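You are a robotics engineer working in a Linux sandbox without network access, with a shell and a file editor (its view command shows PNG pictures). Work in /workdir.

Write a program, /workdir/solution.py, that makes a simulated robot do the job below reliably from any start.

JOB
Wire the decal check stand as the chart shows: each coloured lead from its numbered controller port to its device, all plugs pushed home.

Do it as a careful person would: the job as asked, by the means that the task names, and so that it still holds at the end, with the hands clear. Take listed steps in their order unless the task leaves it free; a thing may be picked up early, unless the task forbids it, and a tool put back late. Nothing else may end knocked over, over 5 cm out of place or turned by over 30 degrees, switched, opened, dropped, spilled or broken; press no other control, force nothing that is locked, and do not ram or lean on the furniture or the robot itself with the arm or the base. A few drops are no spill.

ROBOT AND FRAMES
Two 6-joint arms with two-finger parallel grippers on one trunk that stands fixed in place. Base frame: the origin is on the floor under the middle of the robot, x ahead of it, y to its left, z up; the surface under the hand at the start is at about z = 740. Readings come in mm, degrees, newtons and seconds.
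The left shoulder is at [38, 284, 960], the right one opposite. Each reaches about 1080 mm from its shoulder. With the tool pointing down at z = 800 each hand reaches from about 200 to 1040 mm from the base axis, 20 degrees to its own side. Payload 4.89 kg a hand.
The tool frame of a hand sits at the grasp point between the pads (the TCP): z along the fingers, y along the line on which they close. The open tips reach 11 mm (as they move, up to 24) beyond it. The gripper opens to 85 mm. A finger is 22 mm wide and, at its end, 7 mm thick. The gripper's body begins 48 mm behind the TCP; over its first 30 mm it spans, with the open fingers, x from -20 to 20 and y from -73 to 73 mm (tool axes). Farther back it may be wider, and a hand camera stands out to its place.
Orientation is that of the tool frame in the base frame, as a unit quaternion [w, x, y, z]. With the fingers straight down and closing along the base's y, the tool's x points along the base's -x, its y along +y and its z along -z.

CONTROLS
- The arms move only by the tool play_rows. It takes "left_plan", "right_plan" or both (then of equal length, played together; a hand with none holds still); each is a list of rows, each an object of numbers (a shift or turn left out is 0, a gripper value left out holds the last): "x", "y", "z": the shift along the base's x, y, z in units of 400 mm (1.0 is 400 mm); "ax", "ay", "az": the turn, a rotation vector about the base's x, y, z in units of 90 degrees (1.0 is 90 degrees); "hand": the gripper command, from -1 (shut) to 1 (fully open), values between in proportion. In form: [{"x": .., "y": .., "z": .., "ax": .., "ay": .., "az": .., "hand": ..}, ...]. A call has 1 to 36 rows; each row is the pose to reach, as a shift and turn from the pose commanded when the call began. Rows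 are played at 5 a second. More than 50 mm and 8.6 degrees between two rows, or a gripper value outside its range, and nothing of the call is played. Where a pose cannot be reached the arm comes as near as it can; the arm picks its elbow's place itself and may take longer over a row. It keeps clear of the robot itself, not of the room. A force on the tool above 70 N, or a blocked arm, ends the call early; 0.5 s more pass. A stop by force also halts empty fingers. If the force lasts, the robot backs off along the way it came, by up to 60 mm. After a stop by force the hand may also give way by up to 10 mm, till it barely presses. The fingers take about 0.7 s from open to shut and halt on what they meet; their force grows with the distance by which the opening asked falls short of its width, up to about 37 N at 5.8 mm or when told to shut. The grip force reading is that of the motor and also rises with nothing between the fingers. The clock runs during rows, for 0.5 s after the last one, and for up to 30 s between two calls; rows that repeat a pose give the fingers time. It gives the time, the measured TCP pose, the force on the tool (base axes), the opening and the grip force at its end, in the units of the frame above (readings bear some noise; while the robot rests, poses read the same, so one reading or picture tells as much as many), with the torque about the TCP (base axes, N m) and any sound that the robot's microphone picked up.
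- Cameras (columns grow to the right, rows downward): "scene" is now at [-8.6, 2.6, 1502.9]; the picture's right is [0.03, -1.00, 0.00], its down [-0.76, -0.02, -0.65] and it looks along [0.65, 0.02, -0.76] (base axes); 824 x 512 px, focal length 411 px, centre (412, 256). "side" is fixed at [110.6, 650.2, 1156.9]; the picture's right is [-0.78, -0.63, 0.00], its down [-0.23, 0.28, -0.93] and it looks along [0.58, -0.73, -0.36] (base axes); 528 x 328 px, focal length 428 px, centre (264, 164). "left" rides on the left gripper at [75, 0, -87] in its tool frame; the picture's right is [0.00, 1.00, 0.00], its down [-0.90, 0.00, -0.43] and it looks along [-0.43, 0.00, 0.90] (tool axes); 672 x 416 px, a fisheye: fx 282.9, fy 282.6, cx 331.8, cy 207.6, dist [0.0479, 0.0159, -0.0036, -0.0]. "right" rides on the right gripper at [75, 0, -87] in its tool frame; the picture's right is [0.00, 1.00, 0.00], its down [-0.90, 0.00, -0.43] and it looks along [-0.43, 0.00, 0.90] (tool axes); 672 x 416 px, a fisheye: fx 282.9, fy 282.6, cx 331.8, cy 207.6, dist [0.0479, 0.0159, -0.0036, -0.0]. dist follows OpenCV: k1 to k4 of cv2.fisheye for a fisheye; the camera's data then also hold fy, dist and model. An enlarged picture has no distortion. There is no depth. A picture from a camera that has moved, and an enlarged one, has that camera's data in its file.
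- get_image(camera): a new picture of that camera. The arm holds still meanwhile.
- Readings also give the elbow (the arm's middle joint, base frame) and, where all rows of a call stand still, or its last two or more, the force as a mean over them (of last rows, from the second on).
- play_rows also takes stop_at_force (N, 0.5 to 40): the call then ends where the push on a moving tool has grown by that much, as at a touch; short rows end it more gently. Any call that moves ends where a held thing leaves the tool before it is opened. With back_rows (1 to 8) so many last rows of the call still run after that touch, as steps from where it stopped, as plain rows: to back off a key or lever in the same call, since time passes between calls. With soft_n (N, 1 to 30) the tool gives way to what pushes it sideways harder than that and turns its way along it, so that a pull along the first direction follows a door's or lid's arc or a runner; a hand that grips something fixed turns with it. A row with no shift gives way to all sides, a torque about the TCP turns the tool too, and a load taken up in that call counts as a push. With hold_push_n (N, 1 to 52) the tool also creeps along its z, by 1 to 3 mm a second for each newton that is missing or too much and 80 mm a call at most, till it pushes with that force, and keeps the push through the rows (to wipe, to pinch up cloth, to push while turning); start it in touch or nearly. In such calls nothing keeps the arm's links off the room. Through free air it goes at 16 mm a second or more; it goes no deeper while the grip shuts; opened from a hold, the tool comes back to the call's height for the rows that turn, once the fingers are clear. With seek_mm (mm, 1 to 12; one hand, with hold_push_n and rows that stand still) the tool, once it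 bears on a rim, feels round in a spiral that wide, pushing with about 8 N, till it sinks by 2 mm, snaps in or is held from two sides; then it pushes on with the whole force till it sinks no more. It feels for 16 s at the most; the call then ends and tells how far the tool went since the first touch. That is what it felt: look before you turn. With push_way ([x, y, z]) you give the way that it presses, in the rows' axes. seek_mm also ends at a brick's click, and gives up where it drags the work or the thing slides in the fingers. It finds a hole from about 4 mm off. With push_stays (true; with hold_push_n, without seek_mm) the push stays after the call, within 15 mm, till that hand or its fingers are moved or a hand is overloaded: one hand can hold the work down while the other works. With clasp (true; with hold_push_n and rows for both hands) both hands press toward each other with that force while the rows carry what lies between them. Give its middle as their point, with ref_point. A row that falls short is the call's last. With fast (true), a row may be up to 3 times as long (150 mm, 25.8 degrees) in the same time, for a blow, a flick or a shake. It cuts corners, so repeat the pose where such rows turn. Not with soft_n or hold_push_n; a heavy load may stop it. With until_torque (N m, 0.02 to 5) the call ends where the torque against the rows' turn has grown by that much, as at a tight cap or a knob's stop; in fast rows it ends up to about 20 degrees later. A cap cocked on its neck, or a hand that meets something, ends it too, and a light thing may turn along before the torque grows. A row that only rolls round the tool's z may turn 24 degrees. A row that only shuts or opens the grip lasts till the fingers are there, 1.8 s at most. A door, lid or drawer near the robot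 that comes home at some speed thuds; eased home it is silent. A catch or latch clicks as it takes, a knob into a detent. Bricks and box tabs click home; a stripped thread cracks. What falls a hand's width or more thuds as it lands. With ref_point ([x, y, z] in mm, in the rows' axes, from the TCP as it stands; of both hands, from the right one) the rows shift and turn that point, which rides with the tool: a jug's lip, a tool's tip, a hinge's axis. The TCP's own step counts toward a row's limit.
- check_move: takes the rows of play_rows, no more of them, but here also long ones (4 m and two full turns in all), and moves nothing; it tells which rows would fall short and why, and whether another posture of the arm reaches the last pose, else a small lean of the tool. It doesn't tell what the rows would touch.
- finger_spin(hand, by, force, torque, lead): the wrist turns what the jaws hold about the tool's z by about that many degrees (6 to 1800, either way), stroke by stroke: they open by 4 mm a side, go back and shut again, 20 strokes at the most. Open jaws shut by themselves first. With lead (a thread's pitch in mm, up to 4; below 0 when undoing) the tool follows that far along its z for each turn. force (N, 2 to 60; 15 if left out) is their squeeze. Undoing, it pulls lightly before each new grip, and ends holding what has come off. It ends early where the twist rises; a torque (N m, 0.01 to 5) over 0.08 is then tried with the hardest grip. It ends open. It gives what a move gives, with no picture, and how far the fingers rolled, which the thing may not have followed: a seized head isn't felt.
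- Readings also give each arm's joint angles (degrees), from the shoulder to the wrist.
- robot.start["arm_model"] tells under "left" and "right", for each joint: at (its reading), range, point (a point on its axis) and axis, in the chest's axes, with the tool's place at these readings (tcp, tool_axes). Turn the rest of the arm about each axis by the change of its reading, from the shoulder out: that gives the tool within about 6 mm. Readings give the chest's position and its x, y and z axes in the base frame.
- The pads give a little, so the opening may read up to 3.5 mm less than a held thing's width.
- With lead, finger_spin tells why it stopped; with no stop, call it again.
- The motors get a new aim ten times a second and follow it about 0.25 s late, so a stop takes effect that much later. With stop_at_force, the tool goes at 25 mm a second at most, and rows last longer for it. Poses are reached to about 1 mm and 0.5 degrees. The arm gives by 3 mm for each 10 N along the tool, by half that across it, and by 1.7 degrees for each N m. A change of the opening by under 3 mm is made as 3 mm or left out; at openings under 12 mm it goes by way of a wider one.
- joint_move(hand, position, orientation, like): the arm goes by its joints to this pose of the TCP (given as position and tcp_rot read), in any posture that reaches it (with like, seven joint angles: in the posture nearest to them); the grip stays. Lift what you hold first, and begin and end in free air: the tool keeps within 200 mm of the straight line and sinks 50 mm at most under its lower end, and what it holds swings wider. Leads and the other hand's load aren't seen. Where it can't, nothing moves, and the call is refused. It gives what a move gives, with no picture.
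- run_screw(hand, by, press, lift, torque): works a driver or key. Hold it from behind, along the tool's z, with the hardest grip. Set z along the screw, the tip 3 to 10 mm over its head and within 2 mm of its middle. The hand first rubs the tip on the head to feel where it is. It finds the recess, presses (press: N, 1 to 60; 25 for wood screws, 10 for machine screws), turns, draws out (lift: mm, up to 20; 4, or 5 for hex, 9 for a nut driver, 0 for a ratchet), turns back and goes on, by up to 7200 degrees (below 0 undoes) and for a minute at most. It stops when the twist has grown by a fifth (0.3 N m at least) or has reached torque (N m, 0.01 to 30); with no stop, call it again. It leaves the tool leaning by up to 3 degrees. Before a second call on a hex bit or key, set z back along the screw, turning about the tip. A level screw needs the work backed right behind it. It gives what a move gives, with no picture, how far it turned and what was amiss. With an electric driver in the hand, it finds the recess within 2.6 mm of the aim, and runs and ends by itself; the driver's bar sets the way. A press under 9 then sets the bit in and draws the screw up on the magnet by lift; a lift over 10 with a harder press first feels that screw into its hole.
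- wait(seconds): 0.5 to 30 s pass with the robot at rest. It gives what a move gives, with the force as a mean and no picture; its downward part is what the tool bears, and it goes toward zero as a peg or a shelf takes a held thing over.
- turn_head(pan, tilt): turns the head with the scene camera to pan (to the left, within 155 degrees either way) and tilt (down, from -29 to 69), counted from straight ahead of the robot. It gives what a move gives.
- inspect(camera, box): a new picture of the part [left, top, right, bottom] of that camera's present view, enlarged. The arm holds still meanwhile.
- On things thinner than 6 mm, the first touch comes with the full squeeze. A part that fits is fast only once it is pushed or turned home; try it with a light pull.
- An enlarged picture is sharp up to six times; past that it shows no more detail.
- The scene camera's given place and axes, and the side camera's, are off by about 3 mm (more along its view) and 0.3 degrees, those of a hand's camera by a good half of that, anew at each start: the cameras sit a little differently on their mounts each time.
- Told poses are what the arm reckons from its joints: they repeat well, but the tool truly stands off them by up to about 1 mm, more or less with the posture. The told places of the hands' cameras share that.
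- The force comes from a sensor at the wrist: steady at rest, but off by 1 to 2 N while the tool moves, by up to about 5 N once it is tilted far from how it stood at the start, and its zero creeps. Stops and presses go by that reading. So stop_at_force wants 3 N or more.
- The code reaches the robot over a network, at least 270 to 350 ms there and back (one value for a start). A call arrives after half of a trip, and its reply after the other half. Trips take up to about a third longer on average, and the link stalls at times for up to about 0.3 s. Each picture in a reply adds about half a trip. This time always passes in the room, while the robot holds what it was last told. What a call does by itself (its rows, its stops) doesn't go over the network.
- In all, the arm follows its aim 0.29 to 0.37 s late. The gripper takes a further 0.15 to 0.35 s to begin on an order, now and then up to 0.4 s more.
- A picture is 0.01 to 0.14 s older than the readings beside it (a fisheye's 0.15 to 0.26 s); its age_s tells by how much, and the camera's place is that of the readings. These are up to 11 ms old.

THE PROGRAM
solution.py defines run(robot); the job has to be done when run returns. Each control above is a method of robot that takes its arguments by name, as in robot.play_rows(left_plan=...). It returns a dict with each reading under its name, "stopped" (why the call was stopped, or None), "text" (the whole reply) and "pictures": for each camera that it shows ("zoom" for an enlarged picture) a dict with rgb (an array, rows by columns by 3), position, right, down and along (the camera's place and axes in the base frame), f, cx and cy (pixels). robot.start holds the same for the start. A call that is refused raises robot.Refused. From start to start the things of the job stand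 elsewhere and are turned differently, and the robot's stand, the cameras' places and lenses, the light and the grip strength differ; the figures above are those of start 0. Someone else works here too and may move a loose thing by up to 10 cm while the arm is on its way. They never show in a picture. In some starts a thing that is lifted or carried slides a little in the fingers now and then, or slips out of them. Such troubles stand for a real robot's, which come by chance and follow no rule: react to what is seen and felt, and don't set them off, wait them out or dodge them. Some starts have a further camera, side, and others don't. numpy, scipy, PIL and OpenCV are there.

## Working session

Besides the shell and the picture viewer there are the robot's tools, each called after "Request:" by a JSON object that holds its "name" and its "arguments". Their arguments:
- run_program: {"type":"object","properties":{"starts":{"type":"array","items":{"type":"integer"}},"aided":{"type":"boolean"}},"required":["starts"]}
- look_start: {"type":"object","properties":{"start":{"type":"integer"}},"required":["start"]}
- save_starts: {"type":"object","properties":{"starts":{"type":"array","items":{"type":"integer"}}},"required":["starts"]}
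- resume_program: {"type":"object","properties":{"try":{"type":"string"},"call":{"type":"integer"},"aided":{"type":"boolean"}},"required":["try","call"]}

Start 0 reads:
time: 0.0
left_position: [519.7, 209.1, 1111.2]
left_tcp_rot: [0.0, -0.001, 1.0, 0.0]
left_contact_force: [0.0, 0.0, 0.0]
left_torque: [0.0, 0.0, 0.0]
left_gripper_width: 85.1
left_grasp_force: 0.0
left_joint angles: [9.3, -0.4, 0.0, 95.0, 94.6, 90.0, 9.3]
left_elbow: [55.9, 414.2, 1385.0]
right_position: [516.9, -216.4, 1068.3]
right_tcp_rot: [0.0, 0.0, 1.0, 0.0]
right_contact_force: [0.0, 0.0, 0.0]
right_torque: [0.0, 0.0, 0.0]
right_gripper_width: 85.1
right_grasp_force: 0.1
right_joint angles: [8.5, -0.4, 0.0, 101.4, 101.1, 90.0, 8.5]
right_elbow: [55.9, -414.1, 1385.0]
chest position: [-0.1, 0.1, 960.1]
chest axes: [[1.0, -0.0002, 0.0], [0.0002, 1.0, 0.0], [0.0, 0.0, 1.0]]
head pan, tilt: [1.9, 49.5]
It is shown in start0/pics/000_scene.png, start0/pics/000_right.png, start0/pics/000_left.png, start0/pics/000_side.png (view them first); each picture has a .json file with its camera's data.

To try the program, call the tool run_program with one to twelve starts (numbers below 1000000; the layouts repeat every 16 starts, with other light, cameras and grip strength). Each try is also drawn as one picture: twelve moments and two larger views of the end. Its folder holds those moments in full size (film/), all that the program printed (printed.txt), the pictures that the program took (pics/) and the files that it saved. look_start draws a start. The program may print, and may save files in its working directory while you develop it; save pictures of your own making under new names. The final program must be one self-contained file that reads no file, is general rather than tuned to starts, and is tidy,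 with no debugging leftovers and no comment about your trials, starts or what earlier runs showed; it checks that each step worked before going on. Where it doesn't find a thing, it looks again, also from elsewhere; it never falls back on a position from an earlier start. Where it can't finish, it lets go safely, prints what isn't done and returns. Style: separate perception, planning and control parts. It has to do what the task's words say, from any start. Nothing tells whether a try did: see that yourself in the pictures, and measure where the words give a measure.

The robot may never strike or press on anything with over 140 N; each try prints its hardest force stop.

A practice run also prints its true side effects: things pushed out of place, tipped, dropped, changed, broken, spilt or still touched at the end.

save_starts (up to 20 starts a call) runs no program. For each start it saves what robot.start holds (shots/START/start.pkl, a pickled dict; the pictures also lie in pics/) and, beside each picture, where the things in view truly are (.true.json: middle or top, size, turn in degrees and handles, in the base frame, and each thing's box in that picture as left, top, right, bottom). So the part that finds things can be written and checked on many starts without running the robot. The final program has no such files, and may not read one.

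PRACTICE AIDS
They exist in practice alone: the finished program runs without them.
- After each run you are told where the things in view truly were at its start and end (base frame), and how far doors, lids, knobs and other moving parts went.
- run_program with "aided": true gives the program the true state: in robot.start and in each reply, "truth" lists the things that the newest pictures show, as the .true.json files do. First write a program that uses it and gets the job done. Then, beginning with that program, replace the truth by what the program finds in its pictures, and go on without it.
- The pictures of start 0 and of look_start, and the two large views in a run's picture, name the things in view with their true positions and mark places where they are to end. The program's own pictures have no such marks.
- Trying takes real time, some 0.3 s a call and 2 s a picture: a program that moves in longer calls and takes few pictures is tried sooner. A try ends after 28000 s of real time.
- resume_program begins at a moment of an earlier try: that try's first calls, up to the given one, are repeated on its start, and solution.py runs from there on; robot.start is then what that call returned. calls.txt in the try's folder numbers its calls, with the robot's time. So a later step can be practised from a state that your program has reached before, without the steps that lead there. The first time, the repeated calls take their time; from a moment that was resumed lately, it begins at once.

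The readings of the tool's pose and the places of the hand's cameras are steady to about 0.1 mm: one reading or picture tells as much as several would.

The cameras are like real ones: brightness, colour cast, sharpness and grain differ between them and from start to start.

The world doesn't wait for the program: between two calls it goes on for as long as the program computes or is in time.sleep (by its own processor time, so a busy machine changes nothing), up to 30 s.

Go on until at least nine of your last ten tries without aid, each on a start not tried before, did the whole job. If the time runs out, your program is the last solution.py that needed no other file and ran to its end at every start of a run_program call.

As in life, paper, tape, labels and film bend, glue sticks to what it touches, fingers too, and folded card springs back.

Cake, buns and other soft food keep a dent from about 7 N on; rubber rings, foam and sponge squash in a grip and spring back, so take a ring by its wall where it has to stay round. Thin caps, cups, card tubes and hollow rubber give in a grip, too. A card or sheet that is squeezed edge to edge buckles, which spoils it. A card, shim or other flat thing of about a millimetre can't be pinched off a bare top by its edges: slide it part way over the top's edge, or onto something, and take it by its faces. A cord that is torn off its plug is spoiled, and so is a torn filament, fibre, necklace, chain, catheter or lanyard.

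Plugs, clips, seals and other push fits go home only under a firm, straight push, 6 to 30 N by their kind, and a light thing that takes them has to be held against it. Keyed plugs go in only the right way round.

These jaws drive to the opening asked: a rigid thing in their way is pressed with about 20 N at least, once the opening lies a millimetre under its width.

```bash
cd /workdir; ls -laR . | head -50; cat start0/pics/*.json; nproc; python3 -V; pip list 2>/dev/null
```

```text
.:
total 16
drwxr-xr-x  4 agent agent 4096 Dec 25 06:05 .
drwxr-xr-x 22 root  root  4096 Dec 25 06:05 ..
drwxr-xr-x  2 agent agent 4096 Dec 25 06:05 pics
drwxr-xr-x  3 agent agent 4096 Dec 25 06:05 start0

./pics:
total 8
drwxr-xr-x 2 agent agent 4096 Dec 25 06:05 .
drwxr-xr-x 4 agent agent 4096 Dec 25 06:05 ..

./start0:
total 12
drwxr-xr-x 3 agent agent 4096 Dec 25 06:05 .
drwxr-xr-x 4 agent agent 4096 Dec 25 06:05 ..
drwxr-xr-x 2 agent agent 4096 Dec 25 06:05 pics

./start0/pics:
total 1544
drwxr-xr-x 2 agent agent   4096 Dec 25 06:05 .
drwxr-xr-x 3 agent agent   4096 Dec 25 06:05 ..
-rw-r--r-- 1 agent agent    266 Jan  1  1970 000_left.json
-rw-r--r-- 1 agent agent 385262 Jan  1  1970 000_left.png
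-rw-r--r-- 1 agent agent    265 Jan  1  1970 000_right.json
-rw-r--r-- 1 agent agent 357556 Jan  1  1970 000_right.png
-rw-r--r-- 1 agent agent    193 Jan  1  1970 000_scene.json
-rw-r--r-- 1 agent agent 526396 Jan  1  1970 000_scene.png
-rw-r--r-- 1 agent agent    197 Jan  1  1970 000_side.json
-rw-r--r-- 1 agent agent 278067 Jan  1  1970 000_side.png
{"position": [444.1, 209.9, 1198.5], "right": [-0.0007, 1.0, 0.0007], "down": [0.9028, 0.0003, 0.4301], "along": [0.4301, 0.001, -0.9028], "f": 282.9, "cx": 331.8, "cy": 207.6, "fy": 282.6, "dist": [0.0479, 0.0159, -0.0036, -0.0], "model": "fisheye", "age_s": 0.217}{"position": [442.1, -216.3, 1154.8], "right": [0.0008, 1.0, 0.0007], "down": [0.9023, -0.001, 0.431], "along": [0.431, 0.0003, -0.9023], "f": 282.9, "cx": 331.8, "cy": 207.6, "fy": 282.6, "dist": [0.0479, 0.0159, -0.0036, -0.0], "model": "fisheye", "age_s": 0.155}{"position": [-8.6, 2.6, 1502.9], "right": [0.0324, -0.9995, 0.0], "down": [-0.7599, -0.0247, -0.6496], "along": [0.6492, 0.0211, -0.7603], "f": 411.1, "cx": 412.0, "cy": 256.0, "age_s": 0.124}{"position": [110.6, 650.2, 1156.9], "right": [-0.7804, -0.6253, 0.0], "down": [-0.2278, 0.2843, -0.9313], "along": [0.5823, -0.7267, -0.3643], "f": 428.1, "cx": 264.0, "cy": 164.0, "age_s": 0.107}2
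Python 3.13.15
```

View /workdir/start0/pics/000_scene.png

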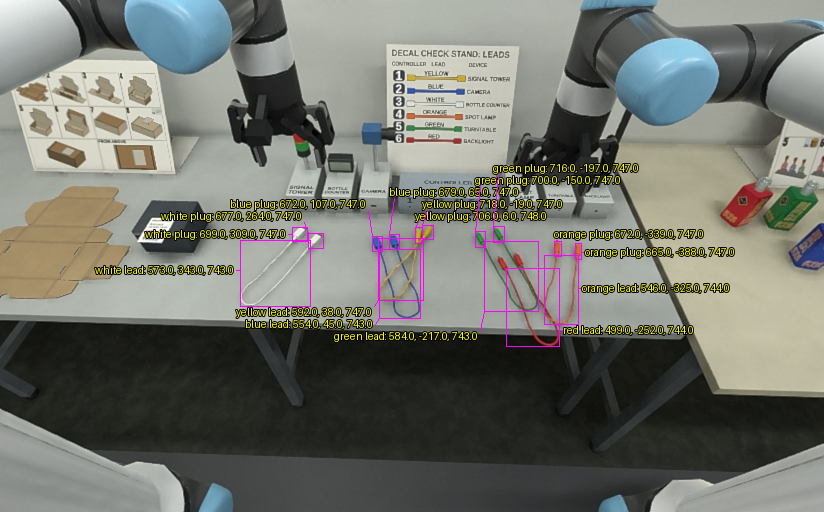

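View /workdir/start0/pics/000_right.png

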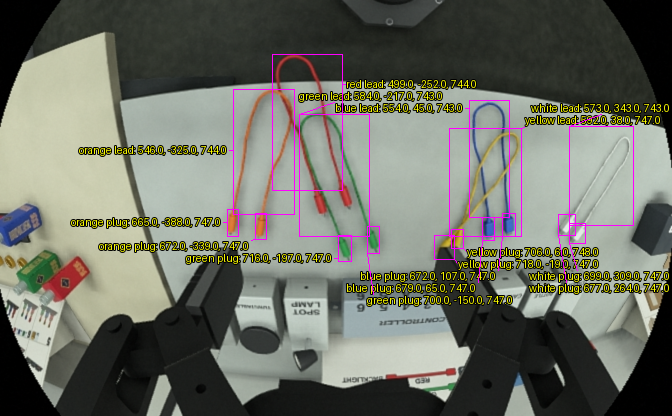

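View /workdir/start0/pics/000_left.png

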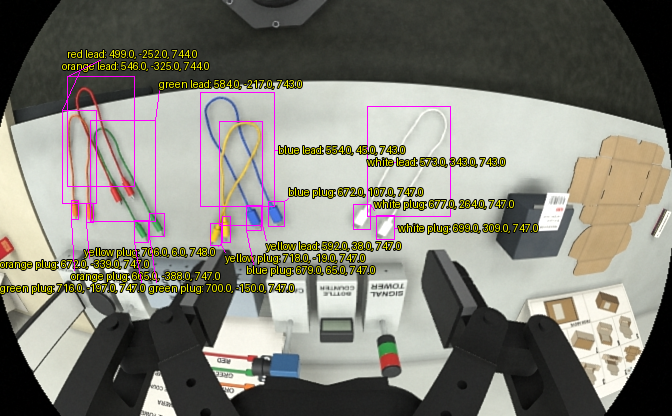

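View /workdir/start0/pics/000_side.png

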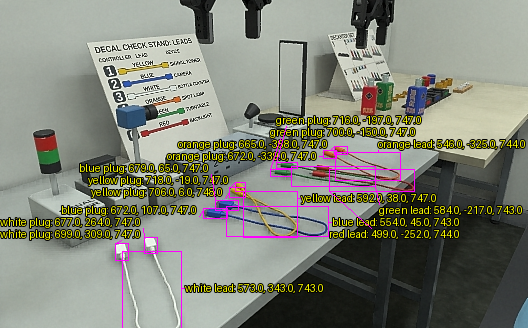

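Request:
{"name": "save_starts", "arguments": {"starts": [0,1,2,3,4,5,6,7,8,9,10,11,12,13,14,15]}}

```text
shots/0: start.pkl, pics/000_scene.true.json, pics/000_right.true.json, pics/000_left.true.json, pics/000_side.true.json
shots/1: start.pkl, pics/000_scene.true.json, pics/000_right.true.json, pics/000_left.true.json, pics/000_side.true.json
shots/2: start.pkl, pics/000_scene.true.json, pics/000_right.true.json, pics/000_left.true.json, pics/000_side.true.json
shots/3: start.pkl, pics/000_scene.true.json, pics/000_right.true.json, pics/000_left.true.json, pics/000_side.true.json
shots/4: start.pkl, pics/000_scene.true.json, pics/000_right.true.json, pics/000_left.true.json, pics/000_side.true.json
shots/5: start.pkl, pics/000_scene.true.json, pics/000_right.true.json, pics/000_left.true.json, pics/000_side.true.json
shots/6: start.pkl, pics/000_scene.true.json, pics/000_right.true.json, pics/000_left.true.json, pics/000_side.true.json
shots/7: start.pkl, pics/000_scene.true.json, pics/000_right.true.json, pics/000_left.true.json, pics/000_side.true.json
shots/8: start.pkl, pics/000_scene.true.json, pics/000_right.true.json, pics/000_left.true.json, pics/000_side.true.json
shots/9: start.pkl, pics/000_scene.true.json, pics/000_right.true.json, pics/000_left.true.json, pics/000_side.true.json
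shots/10: start.pkl, pics/000_scene.true.json, pics/000_right.true.json, pics/000_left.true.json, pics/000_side.true.json
shots/11: start.pkl, pics/000_scene.true.json, pics/000_right.true.json, pics/000_left.true.json, pics/000_side.true.json
shots/12: start.pkl, pics/000_scene.true.json, pics/000_right.true.json, pics/000_left.true.json, pics/000_side.true.json
shots/13: start.pkl, pics/000_scene.true.json, pics/000_right.true.json, pics/000_left.true.json, pics/000_side.true.json
shots/14: start.pkl, pics/000_scene.true.json, pics/000_right.true.json, pics/000_left.true.json, pics/000_side.true.json
shots/15: start.pkl, pics/000_scene.true.json, pics/000_right.true.json, pics/000_left.true.json, pics/000_side.true.json
```

```bash
cd /workdir; ls shots/0 shots/0/pics; cat shots/0/pics/000_scene.true.json; echo; python3 -c "
import pickle
d=pickle.load(open('shots/0/start.pkl','rb'))
for k,v in d.items():
    if k=='pictures':
        for c,p in v.items(): print(c,{a:(b if a!='rgb' else b.shape) for a,b in p.items()})
    else: print(k,':',v)
"; python3 -c "import cv2,scipy,numpy,PIL;print(cv2.__version__,scipy.__version__,numpy.__version__,PIL.__version__)"; python3 -c "import matplotlib"; fc-list | head; find / -name "*.ttf" 2>/dev/null | head; free -g
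```

```text
shots/0:
pics
start.pkl

shots/0/pics:
000_left.json
000_left.png
000_left.true.json
000_right.json
000_right.png
000_right.true.json
000_scene.json
000_scene.png
000_scene.true.json
000_side.json
000_side.png
000_side.true.json
{"time_s": 0.0, "things": [{"name": "yellow lead", "centre": [592.0, 38.0, 747.0], "corners": [[696.0, -7.0, 747.0], [524.0, 91.0, 742.0], [509.0, 59.0, 746.0], [696.0, -7.0, 747.0]], "top_z": 752.0, "box": [378, 238, 423, 300]}, {"name": "yellow plug", "centre": [706.0, 6.0, 748.0], "size": [14.0, 14.0, 55.0], "yaw": 84.0, "tilt": 93, "foot_top_z": [738.0, 757.0], "box": [415, 227, 422, 243]}, {"name": "yellow plug", "centre": [718.0, -19.0, 747.0], "size": [14.0, 14.0, 55.0], "yaw": 62.0, "tilt": 90, "foot_top_z": [739.0, 755.0], "box": [422, 225, 433, 239]}, {"name": "white lead", "centre": [573.0, 343.0, 743.0], "corners": [[679.0, 319.0, 747.0], [501.0, 399.0, 742.0], [486.0, 366.0, 742.0], [657.0, 274.0, 747.0]], "top_z": 747.0, "box": [240, 240, 310, 306]}, {"name": "white plug", "centre": [699.0, 309.0, 747.0], "size": [18.0, 14.0, 50.0], "yaw": -116.0, "tilt": 90, "foot_top_z": [740.0, 754.0], "box": [292, 227, 307, 241]}, {"name": "white plug", "centre": [677.0, 264.0, 747.0], "size": [18.0, 14.0, 50.0], "yaw": -116.0, "tilt": 90, "foot_top_z": [740.0, 754.0], "box": [308, 233, 323, 248]}, {"name": "blue lead", "centre": [554.0, 45.0, 743.0], "corners": [[658.0, 58.0, 747.0], [651.0, 99.0, 747.0], [468.0, 42.0, 742.0], [477.0, 1.0, 742.0]], "top_z": 747.0, "box": [379, 249, 420, 318]}, {"name": "blue plug", "centre": [672.0, 107.0, 747.0], "size": [18.0, 14.0, 50.0], "yaw": -70.0, "tilt": 90, "foot_top_z": [740.0, 754.0], "box": [372, 236, 382, 251]}, {"name": "blue plug", "centre": [679.0, 65.0, 747.0], "size": [18.0, 14.0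, 50.0], "yaw": -72.0, "tilt": 90, "foot_top_z": [740.0, 754.0], "box": [389, 234, 399, 249]}, {"name": "orange lead", "centre": [546.0, -325.0, 744.0], "corners": [[649.0, -333.0, 747.0], [473.0, -280.0, 745.0], [459.0, -312.0, 749.0], [643.0, -381.0, 747.0]], "top_z": 749.0, "box": [544, 255, 578, 324]}, {"name": "orange plug", "centre": [672.0, -339.0, 747.0], "size": [14.0, 14.0, 50.0], "yaw": -105.0, "tilt": 90, "foot_top_z": [739.0, 755.0], "box": [554, 241, 561, 256]}, {"name": "orange plug", "centre": [665.0, -388.0, 747.0], "size": [14.0, 14.0, 50.0], "yaw": -107.0, "tilt": 90, "foot_top_z": [739.0, 755.0], "box": [575, 243, 581, 259]}, {"name": "green lead", "centre": [584.0, -217.0, 743.0], "corners": [[692.0, -206.0, 747.0], [676.0, -158.0, 747.0], [494.0, -229.0, 742.0], [507.0, -262.0, 742.0]], "top_z": 747.0, "box": [484, 241, 538, 311]}, {"name": "green plug", "centre": [700.0, -150.0, 747.0], "size": [14.0, 14.0, 55.0], "yaw": -70.0, "tilt": 90, "foot_top_z": [740.0, 754.0], "box": [475, 231, 485, 247]}, {"name": "green plug", "centre": [716.0, -197.0, 747.0], "size": [14.0, 14.0, 55.0], "yaw": -71.0, "tilt": 90, "foot_top_z": [740.0, 754.0], "box": [493, 226, 504, 242]}, {"name": "red lead", "centre": [499.0, -252.0, 744.0], "corners": [[607.0, -244.0, 747.0], [594.0, -206.0, 747.0], [412.0, -260.0, 740.0], [424.0, -293.0, 740.0]], "top_z": 747.0, "box": [506, 268, 559, 346]}]}
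stopped : None
text : time: 0.0
left_position: [519.7, 209.1, 1111.2]
left_tcp_rot: [0.0, -0.001, 1.0, 0.0]
left_contact_force: [0.0, 0.0, 0.0]
left_torque: [0.0, 0.0, 0.0]
left_gripper_width: 85.1
left_grasp_force: 0.0
left_joint angles: [9.3, -0.4, 0.0, 95.0, 94.6, 90.0, 9.3]
left_elbow: [55.9, 414.2, 1385.0]
right_position: [516.9, -216.4, 1068.3]
right_tcp_rot: [0.0, 0.0, 1.0, 0.0]
right_contact_force: [0.0, 0.0, 0.0]
right_torque: [0.0, 0.0, 0.0]
right_gripper_width: 85.1
right_grasp_force: 0.1
right_joint angles: [8.5, -0.4, 0.0, 101.4, 101.1, 90.0, 8.5]
right_elbow: [55.9, -414.1, 1385.0]
chest position: [-0.1, 0.1, 960.1]
chest axes: [[1.0, -0.0002, 0.0], [0.0002, 1.0, 0.0], [0.0, 0.0, 1.0]]
head pan, tilt: [1.9, 49.5]
time : 0.0
left_position : [519.7, 209.1, 1111.2]
left_tcp_rot : [0.0, -0.001, 1.0, 0.0]
left_contact_force : [0.0, 0.0, 0.0]
left_torque : [0.0, 0.0, 0.0]
left_gripper_width : 85.1
left_grasp_force : 0.0
left_joint angles : [9.3, -0.4, 0.0, 95.0, 94.6, 90.0, 9.3]
left_elbow : [55.9, 414.2, 1385.0]
right_position : [516.9, -216.4, 1068.3]
right_tcp_rot : [0.0, 0.0, 1.0, 0.0]
right_contact_force : [0.0, 0.0, 0.0]
right_torque : [0.0, 0.0, 0.0]
right_gripper_width : 85.1
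right_grasp_force : 0.1
right_joint angles : [8.5, -0.4, 0.0, 101.4, 101.1, 90.0, 8.5]
right_elbow : [55.9, -414.1, 1385.0]
chest position : [-0.1, 0.1, 960.1]
chest axes : [[1.0, -0.0002, 0.0], [0.0002, 1.0, 0.0], [0.0, 0.0, 1.0]]
head pan, tilt : [1.9, 49.5]
scene {'position': array([  -8.6,    2.6, 1502.9]), 'right': array([ 0.0324, -0.9995,  0.    ]), 'down': array([-0.7599, -0.0247, -0.6496]), 'along': array([ 0.6492,  0.0211, -0.7603]), 'f': 411.1, 'cx': 412.0, 'cy': 256.0, 'age_s': 0.124, 'rgb': (512, 824, 3)}
right {'position': array([ 442.1, -216.3, 1154.8]), 'right': array([8.e-04, 1.e+00, 7.e-04]), 'down': array([ 0.9023, -0.001 ,  0.431 ]), 'along': array([ 4.310e-01,  3.000e-04, -9.023e-01]), 'f': 282.9, 'cx': 331.8, 'cy': 207.6, 'fy': 282.6, 'dist': array([ 0.0479,  0.0159, -0.0036, -0.    ]), 'model': 'fisheye', 'age_s': 0.155, 'rgb': (416, 672, 3)}
left {'position': array([ 444.1,  209.9, 1198.5]), 'right': array([-7.e-04,  1.e+00,  7.e-04]), 'down': array([9.028e-01, 3.000e-04, 4.301e-01]), 'along': array([ 0.4301,  0.001 , -0.9028]), 'f': 282.9, 'cx': 331.8, 'cy': 207.6, 'fy': 282.6, 'dist': array([ 0.0479,  0.0159, -0.0036, -0.    ]), 'model': 'fisheye', 'age_s': 0.217, 'rgb': (416, 672, 3)}
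side {'position': array([ 110.6,  650.2, 1156.9]), 'right': array([-0.7804, -0.6253,  0.    ]), 'down': array([-0.2278,  0.2843, -0.9313]), 'along': array([ 0.5823, -0.7267, -0.3643]), 'f': 428.1, 'cx': 264.0, 'cy': 164.0, 'age_s': 0.107, 'rgb': (328, 528, 3)}
arm_model : {'left': {'at': [9.26, -0.4, 0.0, 95.02, 94.58, 90.01, 9.33], 'range': [[-170.0, 170.0], [-95.0, 112.0], [0.0, 0.0], [2.0, 164.0], [-66.0, 273.0], [-170.0, 170.0], [-175.0, 175.0]], 'point': [[60.0, 420.0, 0.0], [37.8, 283.8, 0.0], [37.8, 283.8, 0.0], [55.9, 413.6, 425.0], [441.6, 350.7, 393.5], [421.1, 225.4, 393.5], [519.8, 209.3, 293.4]], 'axis': [[0.0, 0.0, -1.0], [0.1609, 0.987, 0.0], [0.0, 0.0, 0.0], [0.1609, 0.987, 0.0], [-0.1609, -0.987, 0.0], [0.987, -0.1609, -0.0006], [0.0006, -0.0002, 1.0]], 'slides': [False, False, False, False, False, False, False], 'tcp': [519.7, 209.3, 151.4], 'tool_axes': [[-1.0, -0.0013, 0.0006], [-0.0013, 1.0, 0.0002], [-0.0006, 0.0002, -1.0]]}, 'right': {'at': [8.46, -0.4, 0.0, 101.41, 101.06, 89.99, 8.47], 'range': [[-170.0, 170.0], [-95.0, 112.0], [0.0, 0.0], [2.0, 164.0], [-66.0, 273.0], [-170.0, 170.0], [-175.0, 175.0]], 'point': [[60.0, -420.0, 0.0], [39.7, -283.5, 0.0], [39.7, -283.5, 0.0], [56.1, -413.5, 425.0], [436.7, -356.9, 350.1], [418.0, -231.3, 350.1], [517.0, -216.5, 250.2]], 'axis': [[0.0, 0.0, 1.0], [-0.1472, 0.9891, 0.0], [0.0, 0.0, 0.0], [-0.1472, 0.9891, 0.0], [0.1472, -0.9891, 0.0], [-0.9891, -0.1472, -0.0009], [0.0008, 0.0003, -1.0]], 'slides': [False, False, False, False, False, False, False], 'tcp': [517.1, -216.5, 108.2], 'tool_axes': [[-1.0, 0.0002, -0.0008], [0.0002, 1.0, 0.0003], [0.0008, 0.0003, -1.0]]}}
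4.12.0 1.16.1 2.3.5 12.3.0
               total        used        free      shared  buff/cache   available
Mem:               3           0           3           0           0           3
Swap:              0           0           0Traceback (most recent call last):
  File "<string>", line 1, in <module>
    import matplotlib
ModuleNotFoundError: No module named 'matplotlib'
bash: fc-list: command not found
```

```bash
cd /workdir; mkdir -p v; python3 -c "
from PIL import Image
for g in range(4):
    W=Image.new('RGB',(1648,1024))
    for i in range(4):
        im=Image.open(f'shots/{g*4+i}/pics/000_scene.png')
        W.paste(im,((i%2)*824,(i//2)*512))
    W.save(f'v/scenes{g}.png')
"
```

```text
(no output)
```

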